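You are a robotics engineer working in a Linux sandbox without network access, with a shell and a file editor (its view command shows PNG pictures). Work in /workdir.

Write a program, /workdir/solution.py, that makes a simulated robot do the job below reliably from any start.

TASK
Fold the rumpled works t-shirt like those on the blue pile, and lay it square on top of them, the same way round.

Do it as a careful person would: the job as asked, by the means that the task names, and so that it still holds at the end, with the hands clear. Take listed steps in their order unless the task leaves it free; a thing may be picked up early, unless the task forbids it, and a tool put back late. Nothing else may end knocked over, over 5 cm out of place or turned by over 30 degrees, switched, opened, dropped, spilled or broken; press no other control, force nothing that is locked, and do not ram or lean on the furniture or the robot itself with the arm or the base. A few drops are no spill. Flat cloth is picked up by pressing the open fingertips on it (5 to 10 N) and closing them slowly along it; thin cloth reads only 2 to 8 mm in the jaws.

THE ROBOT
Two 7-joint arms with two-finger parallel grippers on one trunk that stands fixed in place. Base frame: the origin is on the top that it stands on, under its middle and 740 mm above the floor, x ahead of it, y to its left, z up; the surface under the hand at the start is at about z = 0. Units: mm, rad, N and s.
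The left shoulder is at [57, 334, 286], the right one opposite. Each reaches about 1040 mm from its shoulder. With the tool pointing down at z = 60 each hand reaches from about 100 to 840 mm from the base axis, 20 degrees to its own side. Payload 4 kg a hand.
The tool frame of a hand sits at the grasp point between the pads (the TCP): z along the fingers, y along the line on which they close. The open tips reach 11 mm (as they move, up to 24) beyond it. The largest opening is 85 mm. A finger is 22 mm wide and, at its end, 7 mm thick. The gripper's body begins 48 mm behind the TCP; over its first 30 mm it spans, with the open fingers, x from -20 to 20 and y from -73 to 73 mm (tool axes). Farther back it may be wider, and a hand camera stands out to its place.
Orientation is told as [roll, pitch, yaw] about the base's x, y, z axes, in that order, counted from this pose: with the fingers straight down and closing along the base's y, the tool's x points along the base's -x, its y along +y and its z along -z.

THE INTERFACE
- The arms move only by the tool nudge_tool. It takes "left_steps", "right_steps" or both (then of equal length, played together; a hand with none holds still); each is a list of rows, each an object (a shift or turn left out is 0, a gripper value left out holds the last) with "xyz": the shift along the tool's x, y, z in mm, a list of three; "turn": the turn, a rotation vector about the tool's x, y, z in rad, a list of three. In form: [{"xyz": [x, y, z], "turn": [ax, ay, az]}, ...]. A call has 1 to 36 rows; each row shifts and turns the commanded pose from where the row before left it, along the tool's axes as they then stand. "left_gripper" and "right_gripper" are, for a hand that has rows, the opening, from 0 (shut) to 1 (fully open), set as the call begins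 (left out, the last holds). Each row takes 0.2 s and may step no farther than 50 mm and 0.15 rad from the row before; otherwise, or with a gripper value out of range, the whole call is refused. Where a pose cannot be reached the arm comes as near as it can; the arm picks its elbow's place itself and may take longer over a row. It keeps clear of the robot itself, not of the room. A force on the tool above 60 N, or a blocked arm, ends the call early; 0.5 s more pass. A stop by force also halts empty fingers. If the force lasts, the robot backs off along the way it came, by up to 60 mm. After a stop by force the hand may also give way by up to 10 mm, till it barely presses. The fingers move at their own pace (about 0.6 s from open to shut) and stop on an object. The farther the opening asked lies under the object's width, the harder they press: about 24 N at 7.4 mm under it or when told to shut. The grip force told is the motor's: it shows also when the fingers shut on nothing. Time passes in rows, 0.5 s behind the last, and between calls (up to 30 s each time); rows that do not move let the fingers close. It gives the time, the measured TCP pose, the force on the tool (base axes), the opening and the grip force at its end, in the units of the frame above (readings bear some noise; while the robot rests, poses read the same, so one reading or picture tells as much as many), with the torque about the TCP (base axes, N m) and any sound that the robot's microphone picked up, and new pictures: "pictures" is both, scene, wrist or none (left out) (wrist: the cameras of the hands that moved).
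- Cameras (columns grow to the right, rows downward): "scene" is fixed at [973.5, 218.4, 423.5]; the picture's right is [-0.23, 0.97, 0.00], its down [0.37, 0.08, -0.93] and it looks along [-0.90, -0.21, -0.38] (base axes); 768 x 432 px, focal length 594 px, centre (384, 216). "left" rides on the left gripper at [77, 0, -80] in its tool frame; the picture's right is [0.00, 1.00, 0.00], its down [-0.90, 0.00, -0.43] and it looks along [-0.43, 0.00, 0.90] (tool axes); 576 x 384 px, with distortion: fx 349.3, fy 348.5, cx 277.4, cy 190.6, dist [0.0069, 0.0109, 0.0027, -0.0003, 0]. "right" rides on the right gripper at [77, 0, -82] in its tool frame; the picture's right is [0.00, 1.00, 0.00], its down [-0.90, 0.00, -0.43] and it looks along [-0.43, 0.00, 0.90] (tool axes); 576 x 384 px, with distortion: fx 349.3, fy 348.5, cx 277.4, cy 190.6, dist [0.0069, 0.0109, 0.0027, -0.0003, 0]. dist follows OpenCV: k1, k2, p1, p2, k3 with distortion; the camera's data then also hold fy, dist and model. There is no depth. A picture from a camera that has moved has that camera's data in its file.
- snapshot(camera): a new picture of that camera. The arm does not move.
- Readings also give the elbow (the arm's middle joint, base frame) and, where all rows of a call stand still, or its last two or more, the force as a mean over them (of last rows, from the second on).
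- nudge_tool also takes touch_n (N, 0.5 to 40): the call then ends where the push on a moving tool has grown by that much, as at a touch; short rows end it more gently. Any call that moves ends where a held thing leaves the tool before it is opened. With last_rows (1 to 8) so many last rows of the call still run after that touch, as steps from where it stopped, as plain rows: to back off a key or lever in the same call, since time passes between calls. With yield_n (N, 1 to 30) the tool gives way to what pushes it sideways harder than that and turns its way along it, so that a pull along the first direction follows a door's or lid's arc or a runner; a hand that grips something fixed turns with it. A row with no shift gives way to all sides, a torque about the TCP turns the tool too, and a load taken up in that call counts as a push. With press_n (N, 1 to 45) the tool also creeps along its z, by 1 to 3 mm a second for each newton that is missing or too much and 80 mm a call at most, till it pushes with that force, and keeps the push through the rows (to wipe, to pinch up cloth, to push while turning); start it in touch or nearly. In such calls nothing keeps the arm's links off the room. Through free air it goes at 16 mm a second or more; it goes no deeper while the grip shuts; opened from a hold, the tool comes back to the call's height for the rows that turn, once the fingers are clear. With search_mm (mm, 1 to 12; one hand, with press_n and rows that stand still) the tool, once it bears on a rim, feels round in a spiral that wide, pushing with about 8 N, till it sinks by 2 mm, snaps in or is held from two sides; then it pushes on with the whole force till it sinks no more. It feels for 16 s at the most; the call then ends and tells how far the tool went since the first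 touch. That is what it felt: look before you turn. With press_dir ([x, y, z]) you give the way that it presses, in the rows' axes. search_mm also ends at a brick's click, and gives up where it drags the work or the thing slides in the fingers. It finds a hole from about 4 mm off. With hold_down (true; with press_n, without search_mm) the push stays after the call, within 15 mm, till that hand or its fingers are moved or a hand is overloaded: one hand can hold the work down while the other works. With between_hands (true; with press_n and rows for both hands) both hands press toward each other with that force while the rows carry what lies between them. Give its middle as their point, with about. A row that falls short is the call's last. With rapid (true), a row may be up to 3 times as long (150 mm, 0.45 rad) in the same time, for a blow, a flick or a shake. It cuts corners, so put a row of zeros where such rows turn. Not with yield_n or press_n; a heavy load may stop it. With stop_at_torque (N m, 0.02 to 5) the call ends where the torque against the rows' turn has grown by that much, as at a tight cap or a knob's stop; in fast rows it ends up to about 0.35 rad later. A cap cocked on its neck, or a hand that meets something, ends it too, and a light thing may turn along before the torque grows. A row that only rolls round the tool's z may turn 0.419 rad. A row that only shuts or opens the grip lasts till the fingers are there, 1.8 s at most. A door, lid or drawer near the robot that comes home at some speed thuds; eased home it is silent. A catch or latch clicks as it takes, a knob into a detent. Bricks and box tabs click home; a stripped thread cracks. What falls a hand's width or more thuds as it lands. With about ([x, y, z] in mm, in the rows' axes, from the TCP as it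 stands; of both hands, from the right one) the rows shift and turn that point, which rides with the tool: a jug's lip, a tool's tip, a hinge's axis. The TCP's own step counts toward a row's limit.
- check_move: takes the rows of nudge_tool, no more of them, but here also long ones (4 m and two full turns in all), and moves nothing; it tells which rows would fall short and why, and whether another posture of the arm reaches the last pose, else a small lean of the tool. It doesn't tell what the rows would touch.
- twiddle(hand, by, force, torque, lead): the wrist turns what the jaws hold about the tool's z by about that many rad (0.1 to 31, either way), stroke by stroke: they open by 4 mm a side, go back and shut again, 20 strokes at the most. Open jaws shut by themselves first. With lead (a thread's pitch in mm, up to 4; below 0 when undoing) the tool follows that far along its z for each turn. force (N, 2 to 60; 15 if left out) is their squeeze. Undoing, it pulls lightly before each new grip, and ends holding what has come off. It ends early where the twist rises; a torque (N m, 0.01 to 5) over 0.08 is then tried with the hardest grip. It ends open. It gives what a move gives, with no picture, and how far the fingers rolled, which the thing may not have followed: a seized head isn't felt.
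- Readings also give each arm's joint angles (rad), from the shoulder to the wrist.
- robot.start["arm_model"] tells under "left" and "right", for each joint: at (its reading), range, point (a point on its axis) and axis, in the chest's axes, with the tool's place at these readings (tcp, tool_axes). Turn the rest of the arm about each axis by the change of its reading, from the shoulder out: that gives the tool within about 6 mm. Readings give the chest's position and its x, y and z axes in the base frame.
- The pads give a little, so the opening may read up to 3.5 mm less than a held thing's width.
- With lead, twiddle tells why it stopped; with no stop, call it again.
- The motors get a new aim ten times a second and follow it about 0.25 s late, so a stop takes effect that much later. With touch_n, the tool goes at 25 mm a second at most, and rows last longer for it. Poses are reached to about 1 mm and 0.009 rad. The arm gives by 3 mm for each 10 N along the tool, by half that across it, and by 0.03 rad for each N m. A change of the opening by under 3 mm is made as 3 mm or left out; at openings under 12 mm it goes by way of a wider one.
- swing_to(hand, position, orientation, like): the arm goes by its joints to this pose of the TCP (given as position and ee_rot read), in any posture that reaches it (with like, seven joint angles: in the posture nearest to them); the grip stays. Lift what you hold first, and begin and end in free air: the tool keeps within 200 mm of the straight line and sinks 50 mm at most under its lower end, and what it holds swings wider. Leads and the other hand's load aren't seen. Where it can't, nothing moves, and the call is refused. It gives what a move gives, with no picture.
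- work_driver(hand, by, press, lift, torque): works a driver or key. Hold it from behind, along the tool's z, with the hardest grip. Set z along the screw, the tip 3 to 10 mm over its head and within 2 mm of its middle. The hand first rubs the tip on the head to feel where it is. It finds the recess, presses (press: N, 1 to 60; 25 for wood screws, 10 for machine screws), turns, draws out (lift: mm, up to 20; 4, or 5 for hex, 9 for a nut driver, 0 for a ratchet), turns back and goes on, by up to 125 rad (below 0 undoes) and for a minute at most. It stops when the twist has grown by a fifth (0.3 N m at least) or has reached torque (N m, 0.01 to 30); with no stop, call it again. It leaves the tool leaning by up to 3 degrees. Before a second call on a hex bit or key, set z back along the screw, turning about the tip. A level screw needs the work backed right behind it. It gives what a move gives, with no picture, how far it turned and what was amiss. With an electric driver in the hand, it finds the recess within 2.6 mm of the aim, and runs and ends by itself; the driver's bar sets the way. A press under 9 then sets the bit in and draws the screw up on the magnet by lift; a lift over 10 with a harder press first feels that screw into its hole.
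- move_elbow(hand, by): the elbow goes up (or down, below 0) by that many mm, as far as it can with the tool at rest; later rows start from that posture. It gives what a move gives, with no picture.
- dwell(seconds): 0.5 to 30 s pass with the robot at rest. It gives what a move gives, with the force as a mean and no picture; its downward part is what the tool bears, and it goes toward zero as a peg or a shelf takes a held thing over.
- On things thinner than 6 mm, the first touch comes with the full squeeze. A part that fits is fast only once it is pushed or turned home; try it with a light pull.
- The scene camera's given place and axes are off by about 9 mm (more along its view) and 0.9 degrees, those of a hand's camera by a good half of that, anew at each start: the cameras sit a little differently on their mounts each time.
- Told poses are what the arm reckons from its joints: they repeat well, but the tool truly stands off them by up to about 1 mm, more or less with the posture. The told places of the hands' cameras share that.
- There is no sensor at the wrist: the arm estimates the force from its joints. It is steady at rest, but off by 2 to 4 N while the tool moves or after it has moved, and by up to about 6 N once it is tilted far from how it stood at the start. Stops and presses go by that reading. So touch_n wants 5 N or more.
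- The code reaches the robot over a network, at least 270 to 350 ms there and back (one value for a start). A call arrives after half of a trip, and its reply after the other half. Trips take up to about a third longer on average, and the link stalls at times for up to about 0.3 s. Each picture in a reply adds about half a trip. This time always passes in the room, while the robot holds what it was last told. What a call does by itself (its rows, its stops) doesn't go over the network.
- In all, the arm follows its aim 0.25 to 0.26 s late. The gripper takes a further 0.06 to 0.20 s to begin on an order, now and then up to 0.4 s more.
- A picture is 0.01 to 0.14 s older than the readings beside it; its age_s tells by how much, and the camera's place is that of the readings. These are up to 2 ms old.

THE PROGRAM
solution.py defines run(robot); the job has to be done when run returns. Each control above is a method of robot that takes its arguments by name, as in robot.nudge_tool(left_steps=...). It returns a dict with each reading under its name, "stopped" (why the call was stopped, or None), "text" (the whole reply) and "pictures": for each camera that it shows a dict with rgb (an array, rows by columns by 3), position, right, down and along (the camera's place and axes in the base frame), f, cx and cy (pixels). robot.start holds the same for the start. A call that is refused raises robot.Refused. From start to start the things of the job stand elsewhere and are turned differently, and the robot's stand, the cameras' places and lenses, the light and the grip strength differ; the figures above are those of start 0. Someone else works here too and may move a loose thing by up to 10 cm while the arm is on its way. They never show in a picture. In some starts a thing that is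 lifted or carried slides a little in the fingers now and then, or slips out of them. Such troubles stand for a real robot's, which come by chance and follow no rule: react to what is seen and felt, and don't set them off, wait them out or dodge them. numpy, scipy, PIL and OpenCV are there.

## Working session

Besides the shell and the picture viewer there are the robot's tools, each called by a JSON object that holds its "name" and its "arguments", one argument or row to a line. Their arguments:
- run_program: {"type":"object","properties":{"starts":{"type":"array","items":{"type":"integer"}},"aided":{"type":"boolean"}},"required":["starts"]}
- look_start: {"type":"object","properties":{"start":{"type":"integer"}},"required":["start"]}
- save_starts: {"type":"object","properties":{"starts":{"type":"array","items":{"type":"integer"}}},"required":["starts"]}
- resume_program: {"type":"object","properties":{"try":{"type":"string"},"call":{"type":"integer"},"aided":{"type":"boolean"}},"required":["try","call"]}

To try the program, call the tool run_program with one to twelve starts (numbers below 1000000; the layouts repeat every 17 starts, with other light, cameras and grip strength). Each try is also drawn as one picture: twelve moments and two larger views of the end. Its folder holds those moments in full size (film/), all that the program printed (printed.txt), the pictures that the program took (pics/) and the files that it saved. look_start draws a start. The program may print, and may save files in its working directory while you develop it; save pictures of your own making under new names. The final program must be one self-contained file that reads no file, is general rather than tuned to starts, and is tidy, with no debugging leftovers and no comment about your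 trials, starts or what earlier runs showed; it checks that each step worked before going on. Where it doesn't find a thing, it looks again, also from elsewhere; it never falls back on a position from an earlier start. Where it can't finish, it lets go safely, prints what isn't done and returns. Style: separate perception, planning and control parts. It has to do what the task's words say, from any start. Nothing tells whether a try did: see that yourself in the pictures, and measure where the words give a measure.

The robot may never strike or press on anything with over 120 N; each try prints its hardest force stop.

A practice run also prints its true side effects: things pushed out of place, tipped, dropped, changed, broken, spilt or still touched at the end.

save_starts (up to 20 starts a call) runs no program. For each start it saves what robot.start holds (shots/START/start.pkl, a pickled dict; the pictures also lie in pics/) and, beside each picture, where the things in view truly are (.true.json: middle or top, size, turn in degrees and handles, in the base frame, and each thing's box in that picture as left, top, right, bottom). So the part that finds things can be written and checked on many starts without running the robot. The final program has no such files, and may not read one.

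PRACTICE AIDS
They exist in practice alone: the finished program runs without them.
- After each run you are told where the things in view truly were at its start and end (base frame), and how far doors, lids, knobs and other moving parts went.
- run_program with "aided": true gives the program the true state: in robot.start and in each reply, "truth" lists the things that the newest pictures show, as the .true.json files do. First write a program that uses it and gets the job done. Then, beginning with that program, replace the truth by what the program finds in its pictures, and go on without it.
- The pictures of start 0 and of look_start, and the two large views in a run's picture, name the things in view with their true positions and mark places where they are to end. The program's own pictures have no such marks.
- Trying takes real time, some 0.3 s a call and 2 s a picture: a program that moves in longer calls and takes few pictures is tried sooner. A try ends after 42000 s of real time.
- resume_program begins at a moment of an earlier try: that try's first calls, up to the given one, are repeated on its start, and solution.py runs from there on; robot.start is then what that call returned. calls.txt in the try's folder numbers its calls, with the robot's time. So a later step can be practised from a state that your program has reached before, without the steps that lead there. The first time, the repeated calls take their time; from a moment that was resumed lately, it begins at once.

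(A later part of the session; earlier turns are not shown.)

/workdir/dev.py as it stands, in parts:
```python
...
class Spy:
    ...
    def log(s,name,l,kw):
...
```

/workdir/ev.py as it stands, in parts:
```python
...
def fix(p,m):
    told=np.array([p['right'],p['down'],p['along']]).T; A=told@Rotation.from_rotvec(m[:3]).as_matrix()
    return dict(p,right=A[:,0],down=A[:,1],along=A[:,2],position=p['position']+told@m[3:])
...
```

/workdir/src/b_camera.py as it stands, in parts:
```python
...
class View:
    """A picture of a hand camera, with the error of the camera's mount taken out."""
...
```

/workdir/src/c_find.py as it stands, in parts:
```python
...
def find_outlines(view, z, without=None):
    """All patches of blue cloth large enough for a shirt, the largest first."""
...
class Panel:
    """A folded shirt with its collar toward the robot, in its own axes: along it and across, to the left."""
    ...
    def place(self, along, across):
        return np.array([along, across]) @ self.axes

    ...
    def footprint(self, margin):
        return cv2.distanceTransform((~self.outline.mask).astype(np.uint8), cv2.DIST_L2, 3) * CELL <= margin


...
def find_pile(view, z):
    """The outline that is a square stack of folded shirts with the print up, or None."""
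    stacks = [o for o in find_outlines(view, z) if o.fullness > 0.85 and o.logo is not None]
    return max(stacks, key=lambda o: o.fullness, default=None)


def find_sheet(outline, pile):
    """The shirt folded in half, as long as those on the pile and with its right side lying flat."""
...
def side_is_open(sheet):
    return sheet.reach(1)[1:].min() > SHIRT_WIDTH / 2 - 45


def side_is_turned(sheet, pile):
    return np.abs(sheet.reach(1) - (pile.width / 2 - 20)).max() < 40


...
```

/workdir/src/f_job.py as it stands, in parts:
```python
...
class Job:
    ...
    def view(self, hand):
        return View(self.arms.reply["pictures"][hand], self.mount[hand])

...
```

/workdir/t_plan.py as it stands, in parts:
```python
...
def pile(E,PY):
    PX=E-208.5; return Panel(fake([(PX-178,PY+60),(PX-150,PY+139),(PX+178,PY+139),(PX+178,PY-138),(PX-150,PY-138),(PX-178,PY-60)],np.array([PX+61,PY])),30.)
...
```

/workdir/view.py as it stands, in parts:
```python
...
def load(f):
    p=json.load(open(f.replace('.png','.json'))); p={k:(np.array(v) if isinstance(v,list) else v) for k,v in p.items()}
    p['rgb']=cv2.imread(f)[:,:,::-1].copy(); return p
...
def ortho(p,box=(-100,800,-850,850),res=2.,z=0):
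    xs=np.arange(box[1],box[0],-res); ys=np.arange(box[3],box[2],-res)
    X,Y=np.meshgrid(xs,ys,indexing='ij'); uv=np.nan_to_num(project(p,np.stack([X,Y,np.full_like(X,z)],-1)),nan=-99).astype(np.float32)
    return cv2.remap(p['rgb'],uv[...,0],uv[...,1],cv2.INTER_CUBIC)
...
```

```bash
cd /workdir && python3 ev.py 037 038 039 >tmp/ev.txt; cat tmp/ev.txt; cp tmp/m.png tmp/all.png; for d in runs/037_* runs/039_*; do echo $d $(grep 'lay_on_pile.take.pinch' $d/log.txt | tail -1 | sed 's/.*| l/l/') $(grep 'lay_on_pile.lay.carry' $d/log.txt | sed -n 2p | grep -o 'w[0-9.]*' ) $(grep cloth $d/log.txt | tail -1 | sed 's/size.*//') ; done
```

```text
037_start20 z36 | open L363 240..258 | turned L362 110..115 || L+3(+6) R-3(+5) far-4(-2) collar+5 logo[-5 -2] []
037_start25 z39 | ??? L385 48..174 | open L357 244..278 | turned L358 115..124 || L+0(+1) R+2(+7) far-3(-1) collar+4 logo[-1 -8] []
037_start26 z30 | open L362 230..243 | turned L364 113..123 || L-3(+0) R+0(+4) far-3(-1) collar+8 logo[ -2 -10] []
037_start27 z30 | open L362 222..244 | turned L366 112..120 || L+2(+7) R-3(+3) far-5(-2) collar+7 logo[-6 -1] []
037_start32 z30 | open L364 234..247 | turned L369 108..127 || L-5(-2) R+5(+12) far-8(-4) collar+13 logo[-13 -10] []
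037_start33 z30 | open L364 236..257 | turned L368 110..123 || L+0(+2) R+0(+3) far-2(+3) collar+6 logo[-8  3] []
038_start102 z30 | open L376 241..276 | turned L378 124..134 || L+2(+6) R+6(+12) far+4(+11) collar+4 logo[ -5 -16] []
038_start104 z30 | open L379 232..254 | turned L381 113..123 || L-3(+0) R+0(+8) far-1(+9) collar+14 logo[-10  -3] []
038_start106 z30 | open L360 235..251 | turned L361 111..118 || L-2(+0) R-5(+1) far-2(+3) collar+4 logo[ 0 -5] []
038_start108 z30 | ??? L388 50..189 | open L357 240..268 | turned L361 111..125 || L+2(+5) R-6(+2) far+0(+10) collar+0 logo[ 5 -1] []
038_start113 z30 | open L363 225..243 | turned L368 113..127 || L+7(+9) R+0(+4) far+0(+3) collar+7 logo[0 3] []
038_start115 z30 | open L373 222..242 | turned L376 108..126 | turned L377 108..123 || L+1(+3) R+4(+9) far+0(+9) collar+3 logo[-5  1] []
039_start102 z30 | open L377 232..244 | turned L379 104..114 || L+2(+3) R-6(-3) far-3(+8) collar+16 logo[-15   1] []
039_start104 z30 | open L377 227..249 | turned L383 108..130 || L+0(+2) R-5(-1) far+0(+7) collar+16 logo[-7 -4] []
039_start115 z30 | open L372 241..252 | turned L377 117..125 || L+2(+5) R+2(+11) far+2(+8) collar+16 logo[-12 -23] []
039_start119 z30 | open L363 222..255 | turned L367 108..121 || L+0(+1) R-4(+0) far-3(+3) collar+8 logo[-3 -2] []
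039_start121 z33 | open L365 232..250 | turned L369 110..118 || L+4(+6) R-5(+3) far-2(+2) collar+7 logo[-4  1] []
039_start132 z33 | open L358 229..245 | turned L359 106..120 || L+1(+4) R-4(+2) far-3(+7) collar+3 logo[0 0] []
runs/037_start20 l [579, 35, 33] F6 w7.0 | r [336, 39, 33] F9 w8.1 w6.3 w7.0 cloth [[350, 368, 41], [328, 437, 41], [452, 325, 40], [457, 400, 57]] neck [303.0, 376.0, 41.0] top 75.0 c [486.0, 374.0, 52.0]
runs/037_start25 l [585, 66, 33] F6 w8.2 | r [337, 55, 33] F8 w7.5 w7.5 w7.1 cloth [[343, 395, 44], [340, 476, 41], [450, 371, 40], [456, 447, 54]] neck [301.0, 413.0, 41.0] top 74.0 c [485.0, 421.0, 51.0]
runs/037_start26 l [565, 61, 34] F4 w8.5 | r [321, 57, 33] F9 w7.2 w7.2 w6.4 cloth [[259, 522, 41], [241, 576, 46], [361, 480, 40], [351, 546, 44]] neck [204.0, 519.0, 41.0] top 84.0 c [392.0, 520.0, 52.0]
runs/037_start27 l [581, 70, 33] F7 w6.8 | r [342, 62, 33] F7 w6.4 w6.4 w5.2 cloth [[349, 507, 41], [358, 563, 40], [460, 483, 40], [458, 539, 49]] neck [307.0, 530.0, 41.0] top 84.0 c [491.0, 523.0, 52.0]
runs/037_start32 l [561, 45, 34] F8 w8.5 | r [323, 30, 33] F8 w7.6 w7.2 w6.5 cloth [[257, 373, 40], [235, 418, 41], [345, 334, 40], [385, 373, 44]] neck [197.0, 359.0, 41.0] top 76.0 c [389.0, 362.0, 52.0]
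runs/037_start33 l [575, 69, 33] F8 w7.5 | r [338, 65, 32] F7 w7.5 w6.8 w7.3 cloth [[305, 420, 41], [292, 482, 42], [405, 381, 40], [418, 458, 52]] neck [254.0, 425.0, 41.0] top 78.0 c [443.0, 423.0, 51.0]
runs/039_start102 l [577, 72, 34] F10 w8.4 | r [331, 73, 32] F5 w7.2 w7.5 w6.4 cloth [[363, 526, 41], [365, 550, 43], [433, 491, 40], [457, 563, 47]] neck [296.0, 517.0, 41.0] top 80.0 c [491.0, 527.0, 52.0]
runs/039_start104 l [577, 74, 36] F12 w7.5 | r [329, 66, 32] F7 w8.5 w4.4 w7.5 cloth [[370, 421, 41], [350, 460, 41], [420, 385, 40], [444, 452, 55]] neck [289.0, 411.0, 40.0] top 84.0 c [487.0, 426.0, 53.0]
runs/039_start115 l [572, 56, 33] F8 w8.1 | r [327, 55, 32] F5 w6.9 w7.1 w6.4 cloth [[314, 468, 41], [310, 533, 41], [386, 444, 40], [389, 500, 44]] neck [246.0, 447.0, 41.0] top 76.0 c [442.0, 471.0, 51.0]
runs/039_start119 l [577, 73, 34] F8 w6.8 | r [331, 58, 32] F5 w7.3 w6.4 w6.8 cloth [[360, 530, 41], [335, 582, 41], [449, 488, 40], [456, 548, 53]] neck [301.0, 520.0, 41.0] top 76.0 c [490.0, 524.0, 52.0]
runs/039_start121 l [575, 65, 33] F9 w7.0 | r [326, 55, 32] F6 w6.3 w6.7 w5.5 cloth [[361, 417, 41], [344, 462, 41], [452, 375, 40], [435, 438, 45]] neck [303.0, 426.0, 41.0] top 79.0 c [492.0, 423.0, 51.0]
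runs/039_start132 l [577, 67, 33] F7 w7.2 | r [327, 47, 34] F13 w8.0 w6.8 w6.8 cloth [[304, 452, 41], [289, 521, 43], [403, 432, 40], [413, 496, 49]] neck [257.0, 475.0, 41.0] top 79.0 c [441.0, 474.0, 53.0]
```

View /workdir/tmp/all.png

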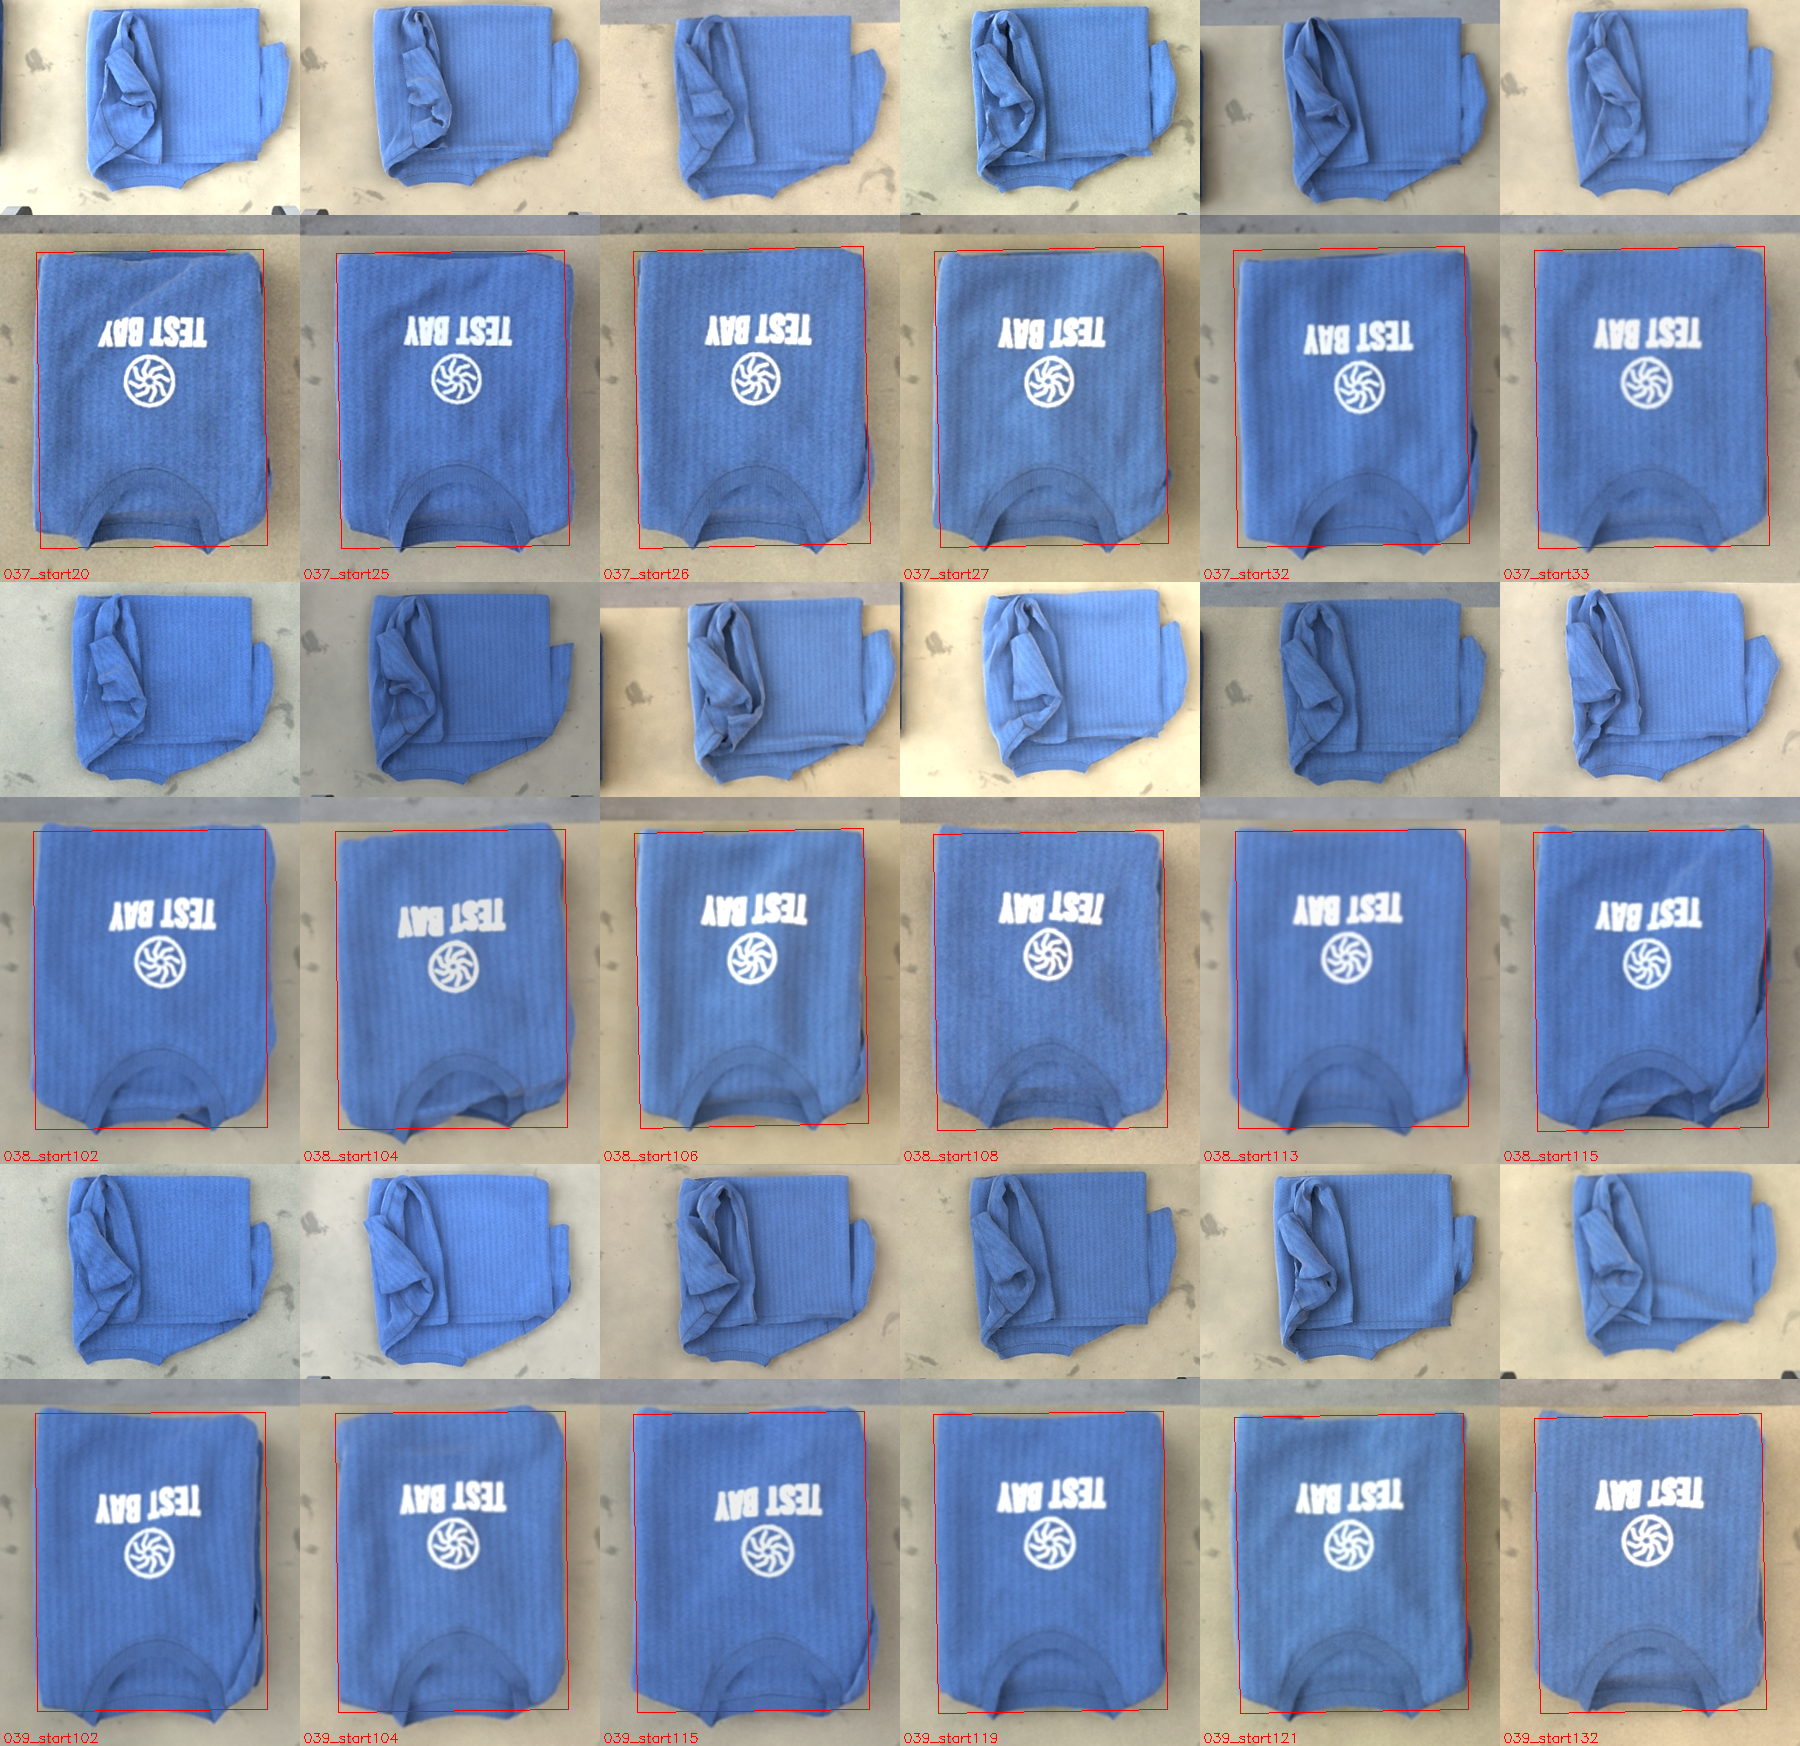

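```bash
cd /workdir && cat > t_neck.py <<'E'
import re,glob,sys,numpy as np
for d in sum([sorted(glob.glob('runs/%s*'%a)) for a in sys.argv[1:]],[]):
    try: L=open(d+'/log.txt').read().splitlines()
    except: continue
    out=[];neck=None;pile=None
    for l in L:
        m=re.search(r'cloth (\[\[.*\]\]) neck (\[.*?\]) top \S+ c (\[.*?\])',l)
        if m: cor,neck,c=[eval(g) for g in m.groups()]
        m=re.search(r'panel z(\d+) deg (\S+) collar (\S+) fold (\S+) len (\S+) left (\S+) right (\S+) w (\S+) neck (\S+)',l)
        if m:
            z,deg,col,fold,ln,le,ri,w,nk=map(float,m.groups()); a=np.radians(deg)
            if z<12 and neck: out.append('L%d w%d tn%+d mid%+d right%d'%(ln,w,-np.sin(a)*neck[0]+np.cos(a)*neck[1]-nk,(le+ri)/2-nk,nk-ri))
            if z>12: pile=(a,(le+ri)/2)
    if pile and neck: print(d[5:],' | '.join(out[-2:]),'|| final %+d'%(-np.sin(pile[0])*neck[0]+np.cos(pile[0])*neck[1]-pile[1]), 'c %+d'%(-np.sin(pile[0])*c[0]+np.cos(pile[0])*c[1]-pile[1]))
E
python3 t_neck.py 031 032 033 034 035 036 037 039
```

```text
031_start35  || final +0 c -7
032_start35  || final -2 c -8
033_start35  || final -1 c -9
034_start35  || final -3 c -7
035_start35  || final +0 c -7
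036_start35  || final -6 c -10
037_start20 L364 w478 tn-5 mid+3 right236 || final +5 c +1
037_start25 L358 w486 tn-1 mid+5 right238 || final -3 c +2
037_start26 L363 w466 tn+0 mid-2 right235 || final +5 c +1
037_start27 L364 w466 tn-5 mid-7 right240 || final +11 c +0
037_start32 L365 w474 tn-2 mid+0 right237 || final +9 c +0
037_start33 L366 w474 tn-3 mid-2 right239 || final +13 c +3
039_start102 L378 w482 tn+9 mid-3 right244 | L380 w360 tn-4 mid-70 right250 || final -4 c +3
039_start104 L377 w476 tn+10 mid-7 right245 | L383 w360 tn+5 mid-58 right238 || final -9 c +3
039_start115 L373 w472 tn+15 mid+7 right229 | L378 w340 tn+18 mid-50 right220 || final -24 c -2
039_start119 L364 w460 tn+0 mid-8 right238 | L367 w350 tn+0 mid-55 right230 || final +0 c +0
039_start121 L366 w474 tn-1 mid-4 right241 | L369 w354 tn+0 mid-59 right236 || final +6 c +0
039_start132 L359 w472 tn-4 mid-4 right240 | L359 w355 tn-4 mid-58 right236 || final +3 c +0
```

```bash
cd /workdir && python3 - <<'E'
import cv2,numpy as np
d='runs/039_start115/pics/'
a=[cv2.imread(d+f) for f in ('051_right.png','065_right.png')]
d='runs/039_start121/pics/'
import glob,view
R=[f for f in sorted(glob.glob(d+'*_right.png')) if view.load(f)['position'][2]>600]
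b=[cv2.imread(f) for f in R[3:5]]
cv2.imwrite('tmp/m.png',cv2.resize(np.vstack([np.hstack(a),np.hstack(b)]),None,fx=1.5,fy=1.5,interpolation=cv2.INTER_CUBIC))
E
```

```text
(no output)
```

View /workdir/tmp/m.png

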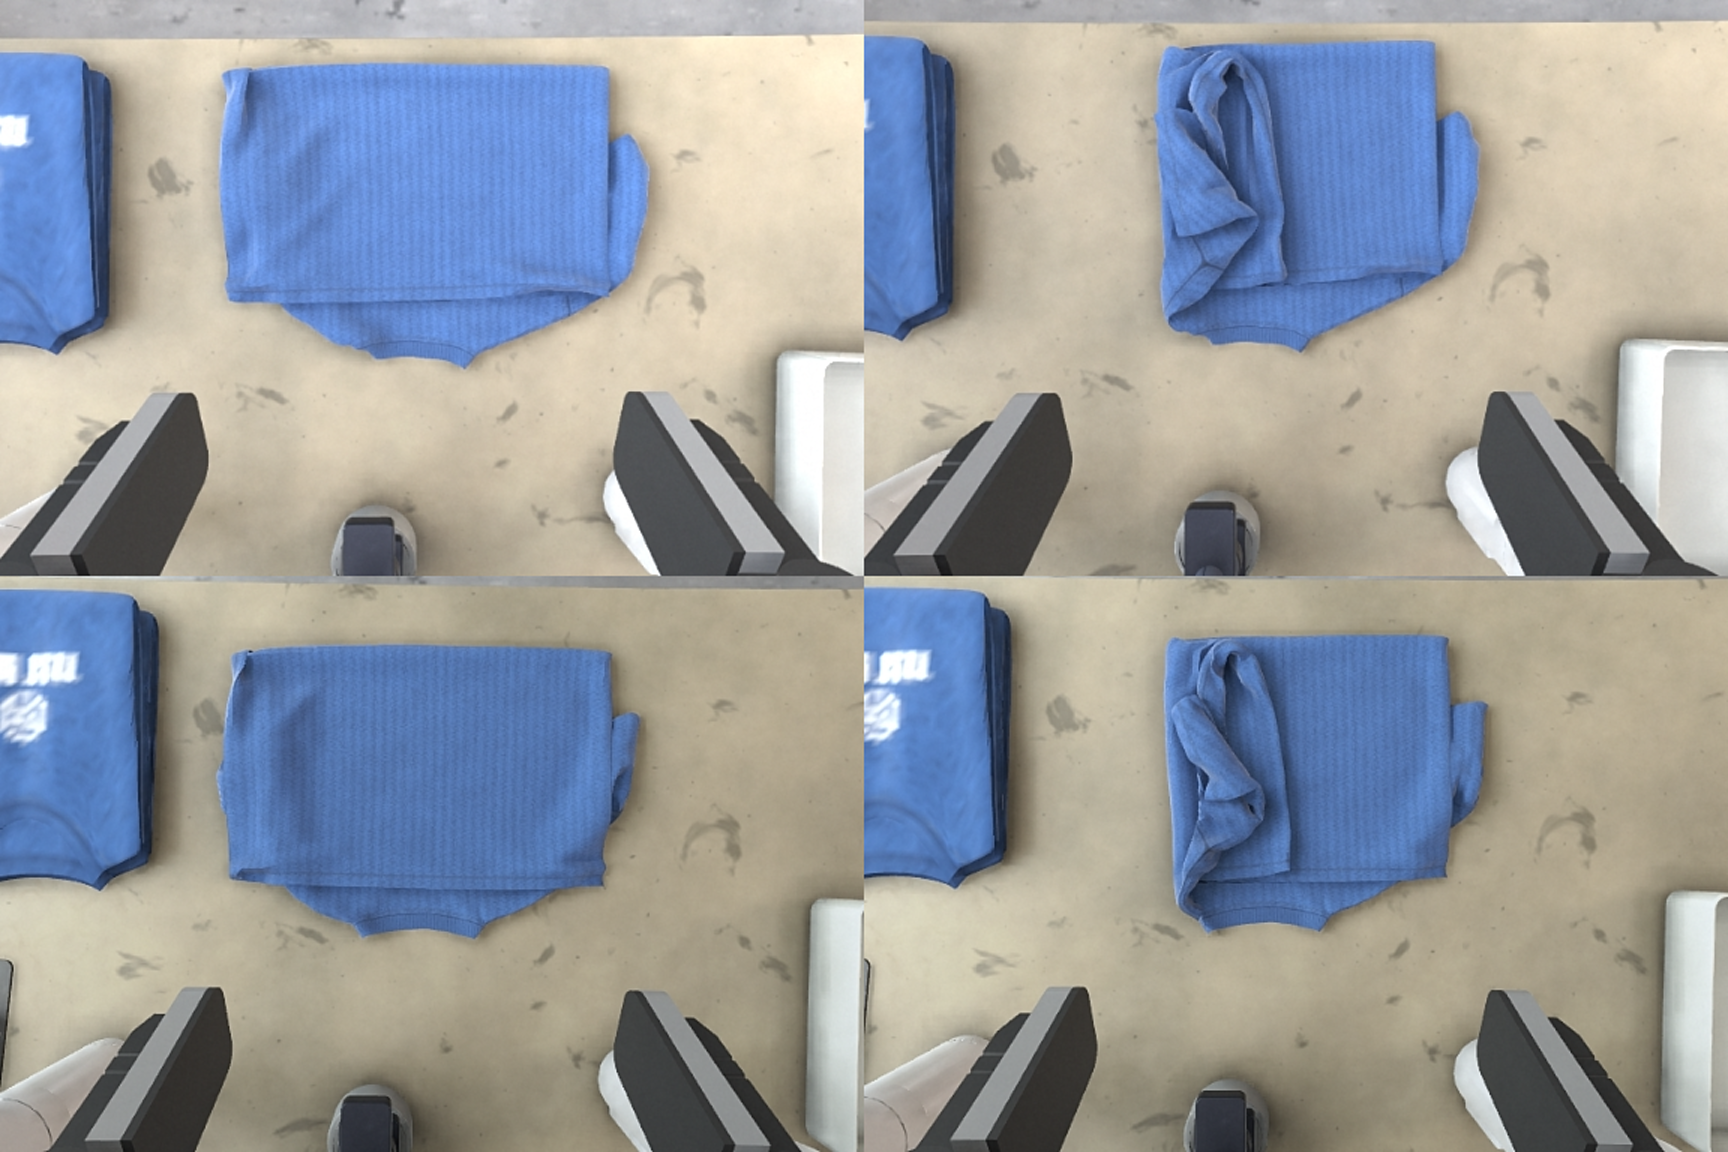

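```bash
cd /workdir && ls runs | awk -F_ '{print $1}' | uniq -c | tr '\n' ';'; echo; ls tmp/cal_* | tr '\n' ' '; for r in 020 022 024 026 028; do d=$(ls -d runs/${r}_* | head -1); echo; echo $d; grep -n 'cloth\|panel' $d/log.txt | tail -5 | cut -c1-200; done; ls runs/037_start20/pics | head -50 | tr '\n' ' '; cat runs/037_start20/pics/0*_right.json | head -c 600
```

```text
      1 002;      1 003;      1 004;      1 005;      4 006;      8 007;      6 008;     12 009;     12 010;     12 011;      5 012;      7 013;     12 014;      6 015;      1 016;      1 017;      1 018;      1 019;      6 020;      1 021;      1 022;      1 023;      1 024;      1 025;      1 026;      1 027;      1 028;      1 029;      6 030;      1 031;      1 032;      1 033;      1 034;      1 035;      1 036;      6 037;      6 038;      6 039;
tmp/cal_030_start23.pkl tmp/cal_030_start24.pkl tmp/cal_030_start35.pkl tmp/cal_030_start39.pkl tmp/cal_030_start46.pkl tmp/cal_030_start48.pkl tmp/cal_037_start20.pkl tmp/cal_037_start25.pkl tmp/cal_037_start26.pkl tmp/cal_037_start27.pkl tmp/cal_037_start32.pkl tmp/cal_037_start33.pkl tmp/cal_038_start102.pkl tmp/cal_038_start104.pkl tmp/cal_038_start106.pkl tmp/cal_038_start108.pkl tmp/cal_038_start113.pkl tmp/cal_038_start115.pkl tmp/cal_039_start102.pkl tmp/cal_039_start104.pkl tmp/cal_039_start115.pkl tmp/cal_039_start119.pkl tmp/cal_039_start121.pkl tmp/cal_039_start132.pkl 
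runs/020_start18
88:      cloth [[310, 319, 91], [257, 536, 41], [361, 456, 40], [366, 430, 40]] neck [210.0, 473.0, 41.0] top 103.0 c [395.0, 464.0, 55.0] size None
95:      cloth [[309, 318, 9], [257, 536, 41], [361, 456, 40], [366, 430, 40]] neck [210.0, 475.0, 41.0] top 90.0 c [395.0, 463.0, 53.0] size None
96:      panel z30 deg -2.0 collar 175 fold 539 len 364 left 634 right 349 w 285 neck 488 logo [415.6 480.5] full 0.90 True
97:      panel z50 deg -2.1 collar 180 fold 532 len 352 left 630 right 354 w 276 neck 488 logo [413.  481.1] full 0.89 True
100:      cloth [[309, 318, 9], [257, 536, 41], [361, 456, 40], [366, 430, 40]] neck [210.0, 475.0, 41.0] top 90.0 c [395.0, 463.0, 53.0] size None

runs/022_start18
5:      cloth [[581, 86, 287], [574, -377, 282], [461, -318, 1], [463, 135, 1]] neck [281.0, -109.0, 2.0] top 306.0 c [512.0, -139.0, 63.0] size None
7:      cloth [[302, 87, 16], [295, -376, 12], [446, -316, 1], [450, 139, 1]] neck [262.0, -109.0, 2.0] top 38.0 c [442.0, -138.0, 8.0] size None
12:      cloth [[282, 80, 2], [276, -377, 2], [446, -316, 1], [450, 139, 1]] neck [262.0, -109.0, 2.0] top 29.0 c [442.0, -138.0, 7.0] size None
13:      panel z30 deg 0.9 collar 206 fold 561 len 354 left 604 right 328 w 276 neck 465 logo [443.3 467.4] full 0.95 True
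14:      panel z8 deg -2.9 collar 256 fold 607 len 351 left 118 right -364 w 482 neck -134 logo None full 0.81 True

runs/024_start18
9:      cloth [[293, 186, 7], [287, -277, 2], [434, -293, 4], [441, 147, 1]] neck [239.0, -51.0, 2.0] top 36.0 c [433.0, -57.0, 9.0] size None
15:      cloth [[318, 89, 39], [279, -241, 2], [423, -287, 2], [413, 98, 23]] neck [235.0, -13.0, 2.0] top 63.0 c [429.0, -59.0, 14.0] size None
20:      cloth [[314, 67, 49], [279, -241, 2], [423, -287, 2], [414, 103, 16]] neck [236.0, -13.0, 2.0] top 58.0 c [429.0, -58.0, 12.0] size None
21:      panel z30 deg 0.9 collar 206 fold 561 len 354 left 604 right 328 w 276 neck 465 logo [443.6 467.3] full 0.95 True
22:      panel z12 deg -2.2 collar 231 fold 588 len 357 left 94 right -233 w 327 neck -6 logo None full 0.81 True

runs/026_start18
9:      cloth [[293, 186, 7], [287, -277, 2], [434, -293, 4], [441, 147, 1]] neck [239.0, -51.0, 2.0] top 36.0 c [433.0, -57.0, 9.0] size None
15:      cloth [[284, -6, 30], [289, -262, 2], [435, -294, 3], [386, 51, 39]] neck [243.0, -35.0, 2.0] top 62.0 c [436.0, -74.0, 13.0] size None
20:      cloth [[282, -28, 18], [289, -262, 2], [435, -294, 3], [386, 52, 39]] neck [243.0, -35.0, 2.0] top 58.0 c [436.0, -74.0, 12.0] size None
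21:      panel z30 deg 0.8 collar 205 fold 560 len 354 left 605 right 329 w 276 neck 466 logo [442.3 468.4] full 0.95 True
22:      panel z12 deg -0.8 collar 238 fold 596 len 358 left 72 right -260 w 332 neck -31 logo None full 0.86 True

runs/028_start18
9:      cloth [[293, 186, 7], [287, -277, 2], [434, -293, 4], [441, 147, 1]] neck [239.0, -51.0, 2.0] top 36.0 c [433.0, -57.0, 9.0] size None
15:      cloth [[365, 83, 29], [285, -252, 2], [431, -293, 2], [423, 79, 50]] neck [240.0, -25.0, 2.0] top 69.0 c [434.0, -66.0, 14.0] size None
20:      cloth [[369, 76, 31], [285, -252, 2], [431, -293, 2], [417, 74, 45]] neck [239.0, -26.0, 2.0] top 64.0 c [433.0, -67.0, 12.0] size None
21:      panel z30 deg 0.9 collar 206 fold 561 len 354 left 604 right 328 w 276 neck 466 logo [443.7 467.2] full 0.95 True
22:      panel z12 deg -0.7 collar 233 fold 590 len 356 left 79 right -255 w 334 neck -24 logo None full 0.85 True
000_left.json 000_left.png 000_right.json 000_right.png 000_scene.json 000_scene.png 005_left.json 005_left.png 005_right.json 005_right.png 006_left.json 006_left.png 006_right.json 006_right.png 008_left.json 008_left.png 008_right.json 008_right.png 009_left.json 009_left.png 009_right.json 009_right.png 012_left.json 012_left.png 017_left.json 017_left.png 017_right.json 017_right.png 020_left.json 020_left.png 020_right.json 020_right.png 023_right.json 023_right.png 034_left.json 034_left.png 034_right.json 034_right.png 039_left.json 039_left.png 039_right.json 039_right.png 045_scene.json 045_scene.png 046_scene.json 046_scene.png 047_scene.json 047_scene.png 048_scene.json 048_scene.png {"position": [415.0, -229.2, 330.2], "right": [0.001, 1.0, -0.0014], "down": [0.9022, -0.0003, 0.4312], "along": [0.4312, -0.0017, -0.9022], "f": 349.3, "cx": 277.4, "cy":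 190.6, "fy": 348.5, "dist": [0.0069, 0.0109, 0.0027, -0.0003, 0], "model": "radial", "age_s": 0.027}{"position": [400.1, -79.0, 469.4], "right": [1.0, -0.0025, 0.0006], "down": [-0.0025, -1.0, 0.0013], "along": [0.0006, -0.0013, -1.0], "f": 349.3, "cx": 277.4, "cy": 190.6, "fy": 348.5, "dist": [0.0069, 0.0109, 0.0027, -0.0003, 0], "model": "radial", "age_s": 0.025}{"position": [540.4, -79.0, 469.5], "right": [0.0003, -1.0, 0
```

```bash
cd /workdir && cat > t_tips.py <<'E'
# collect sheet outlines (all runs 030,037,038,039) -> tmp/sheets.pkl ; draw collar zones
import sys,glob,os,pickle,cv2,numpy as np,view,lib,re
from concurrent.futures import ProcessPoolExecutor
from ev import S,fix
def one(d):
    P={h:[view.load(f) for f in sorted(glob.glob(d+'/pics/*_%s.png'%h))] for h in S.HANDS}
    M=pickle.load(open('tmp/cal_%s.pkl'%d[5:],'rb')); L=[p for p in P['left'] if p['position'][2]>600]; R=[p for p in P['right'] if p['position'][2]>600]
    pile=S.Panel(S.find_pile(S.View(L[2],M['left']),30.),30.); res=[]
    tn=[]
    if os.path.exists(d+'/log.txt'):
        neck=None
        for l in open(d+'/log.txt'):
            m=re.search(r'neck (\[.*?\]) top',l)
            if m: neck=eval(m.group(1))
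            m=re.search(r'panel z(\d+) deg (\S+) collar (\S+) fold (\S+) len (\S+) left (\S+) right (\S+) w (\S+)',l)
            if m and int(m.group(1))<14: tn.append((float(m.group(8)),neck))
    for p in R[1:]:
        o=S.find_outlines(S.View(p,M['right']),10.,without=pile.footprint(12))
        try: sh=S.find_sheet(o[0],pile)
        except (S.Unfinished,IndexError): continue
        kind='open' if S.side_is_open(sh) else 'turned' if S.side_is_turned(sh,pile) else None
        if not kind: continue
        t=[n for w,n in tn if abs(w-sh.width)<12]
        x,y=sh.place(sh.collar,sh.neck)
        im=view.ortho(fix(p,M['right']),(x-15,x+95,y-150,y+150),1.,4)
        im=np.clip(im*(170/np.median(im[5:30,100:200,2])),0,255).astype(np.uint8)
        if t: cv2.circle(im,(int(y+150-t[-1][1]),int(x+95-t[-1][0])),2,(255,0,0),-1)
        cv2.line(im,(150,100),(150,110),(0,0,0),1); cv2.putText(im,d[5:].replace('_start','/')+kind[0],(2,106),0,0.4,(255,0,0),1)
        res.append((d[5:],kind,sh.points,sh.axes,t[-1] if t else None,im,pile.points))
    return res
if __name__=='__main__':
    ds=sum([sorted(glob.glob('runs/%s*'%a)) for a in sys.argv[1:]],[])
    with ProcessPoolExecutor(6) as ex: res=sum(ex.map(one,ds),[])
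    pickle.dump(res,open('tmp/sheets.pkl','wb'))
    ims=[r[5] for r in res]
    while len(ims)%6: ims.append(ims[0]*0)
    cv2.imwrite('tmp/m.png',np.vstack([np.hstack(ims[i:i+6]) for i in range(0,len(ims),6)])[:,:,::-1])
E
python3 t_tips.py 030 037 038 039
```

```text
Traceback (most recent call last):
  File "/workdir/t_tips.py", line 37, in <module>
    cv2.imwrite('tmp/m.png',np.vstack([np.hstack(ims[i:i+6]) for i in range(0,len(ims),6)])[:,:,::-1])
                                       ~~~~~~~~~^^^^^^^^^^^^
ValueError: all the input array dimensions except for the concatenation axis must match exactly, but along dimension 0, the array at index 0 has size 111 and the array at index 2 has size 110
```

View /workdir/tmp/m.png

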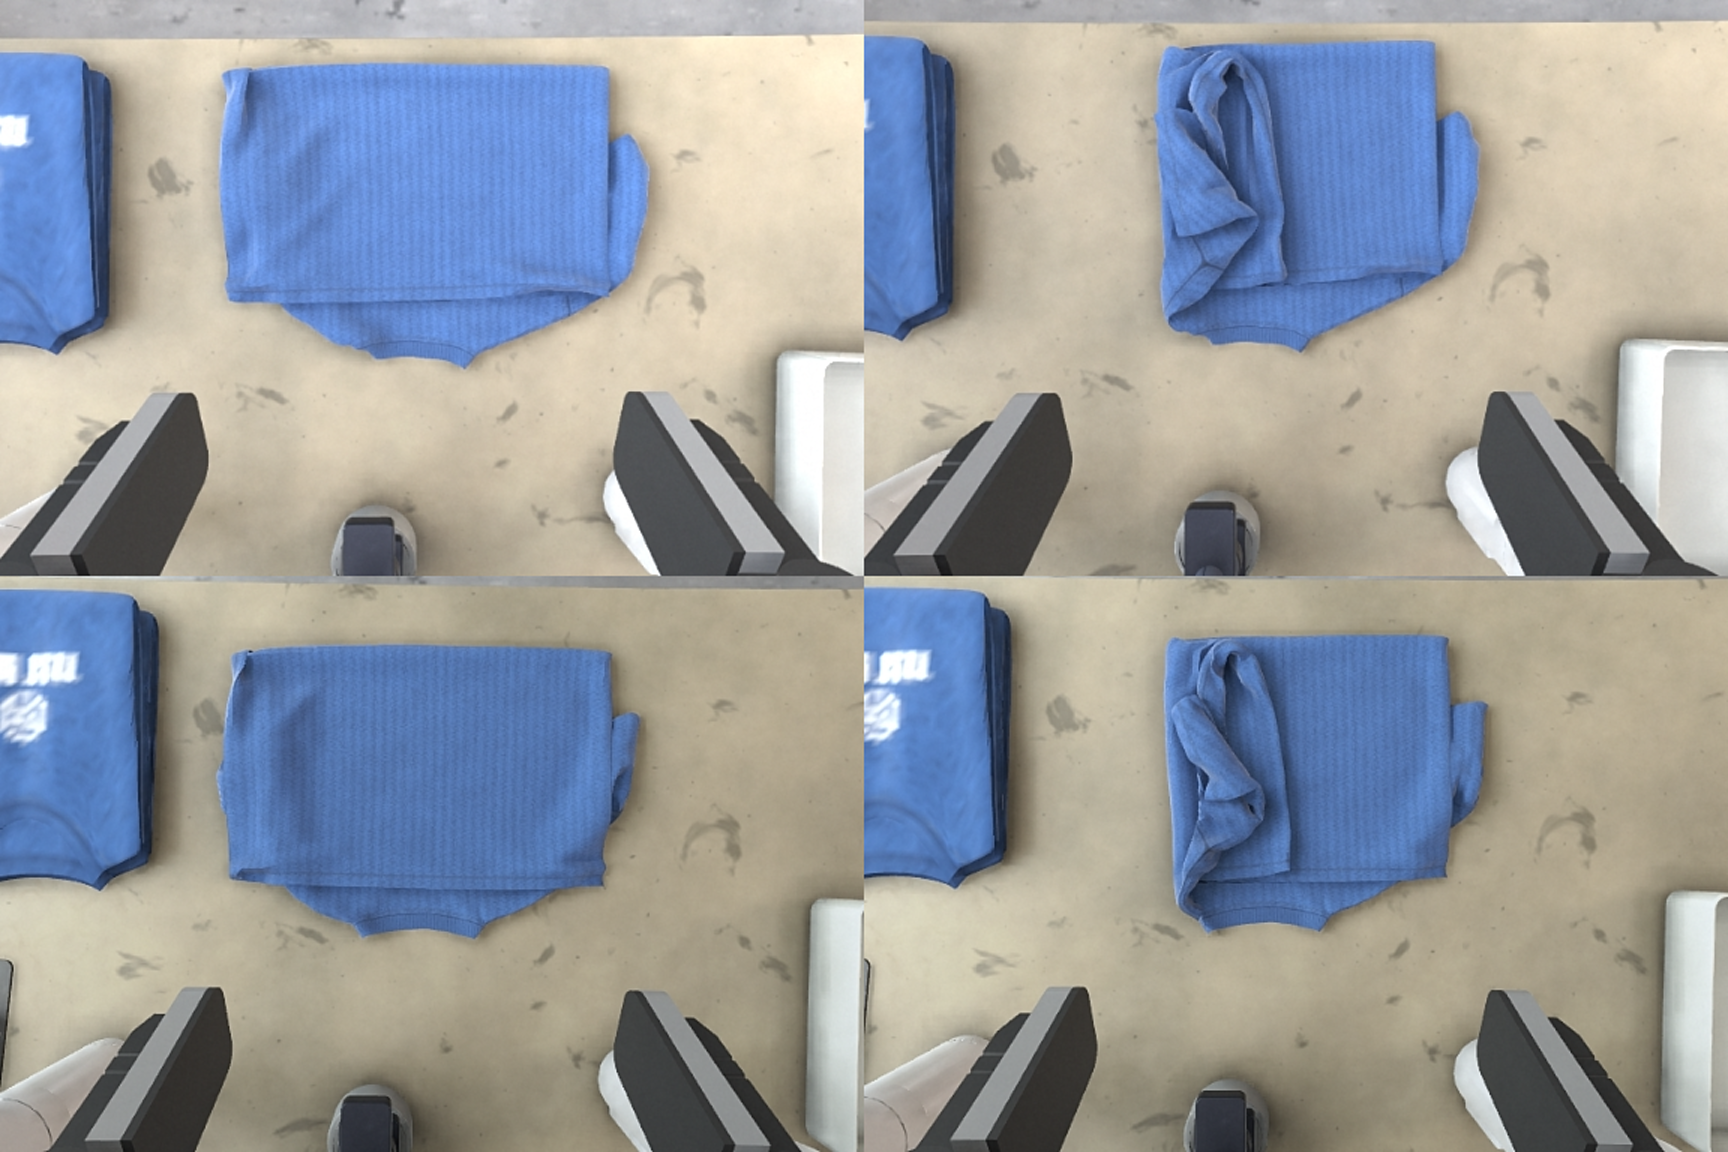

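```bash
cd /workdir && sed -i 's/ims=\[r\[5\] for r in res\]/ims=[r[5][:110,:300] for r in res]/' t_tips.py && python3 t_tips.py 030 037 038 039
```

```text
(no output)
```

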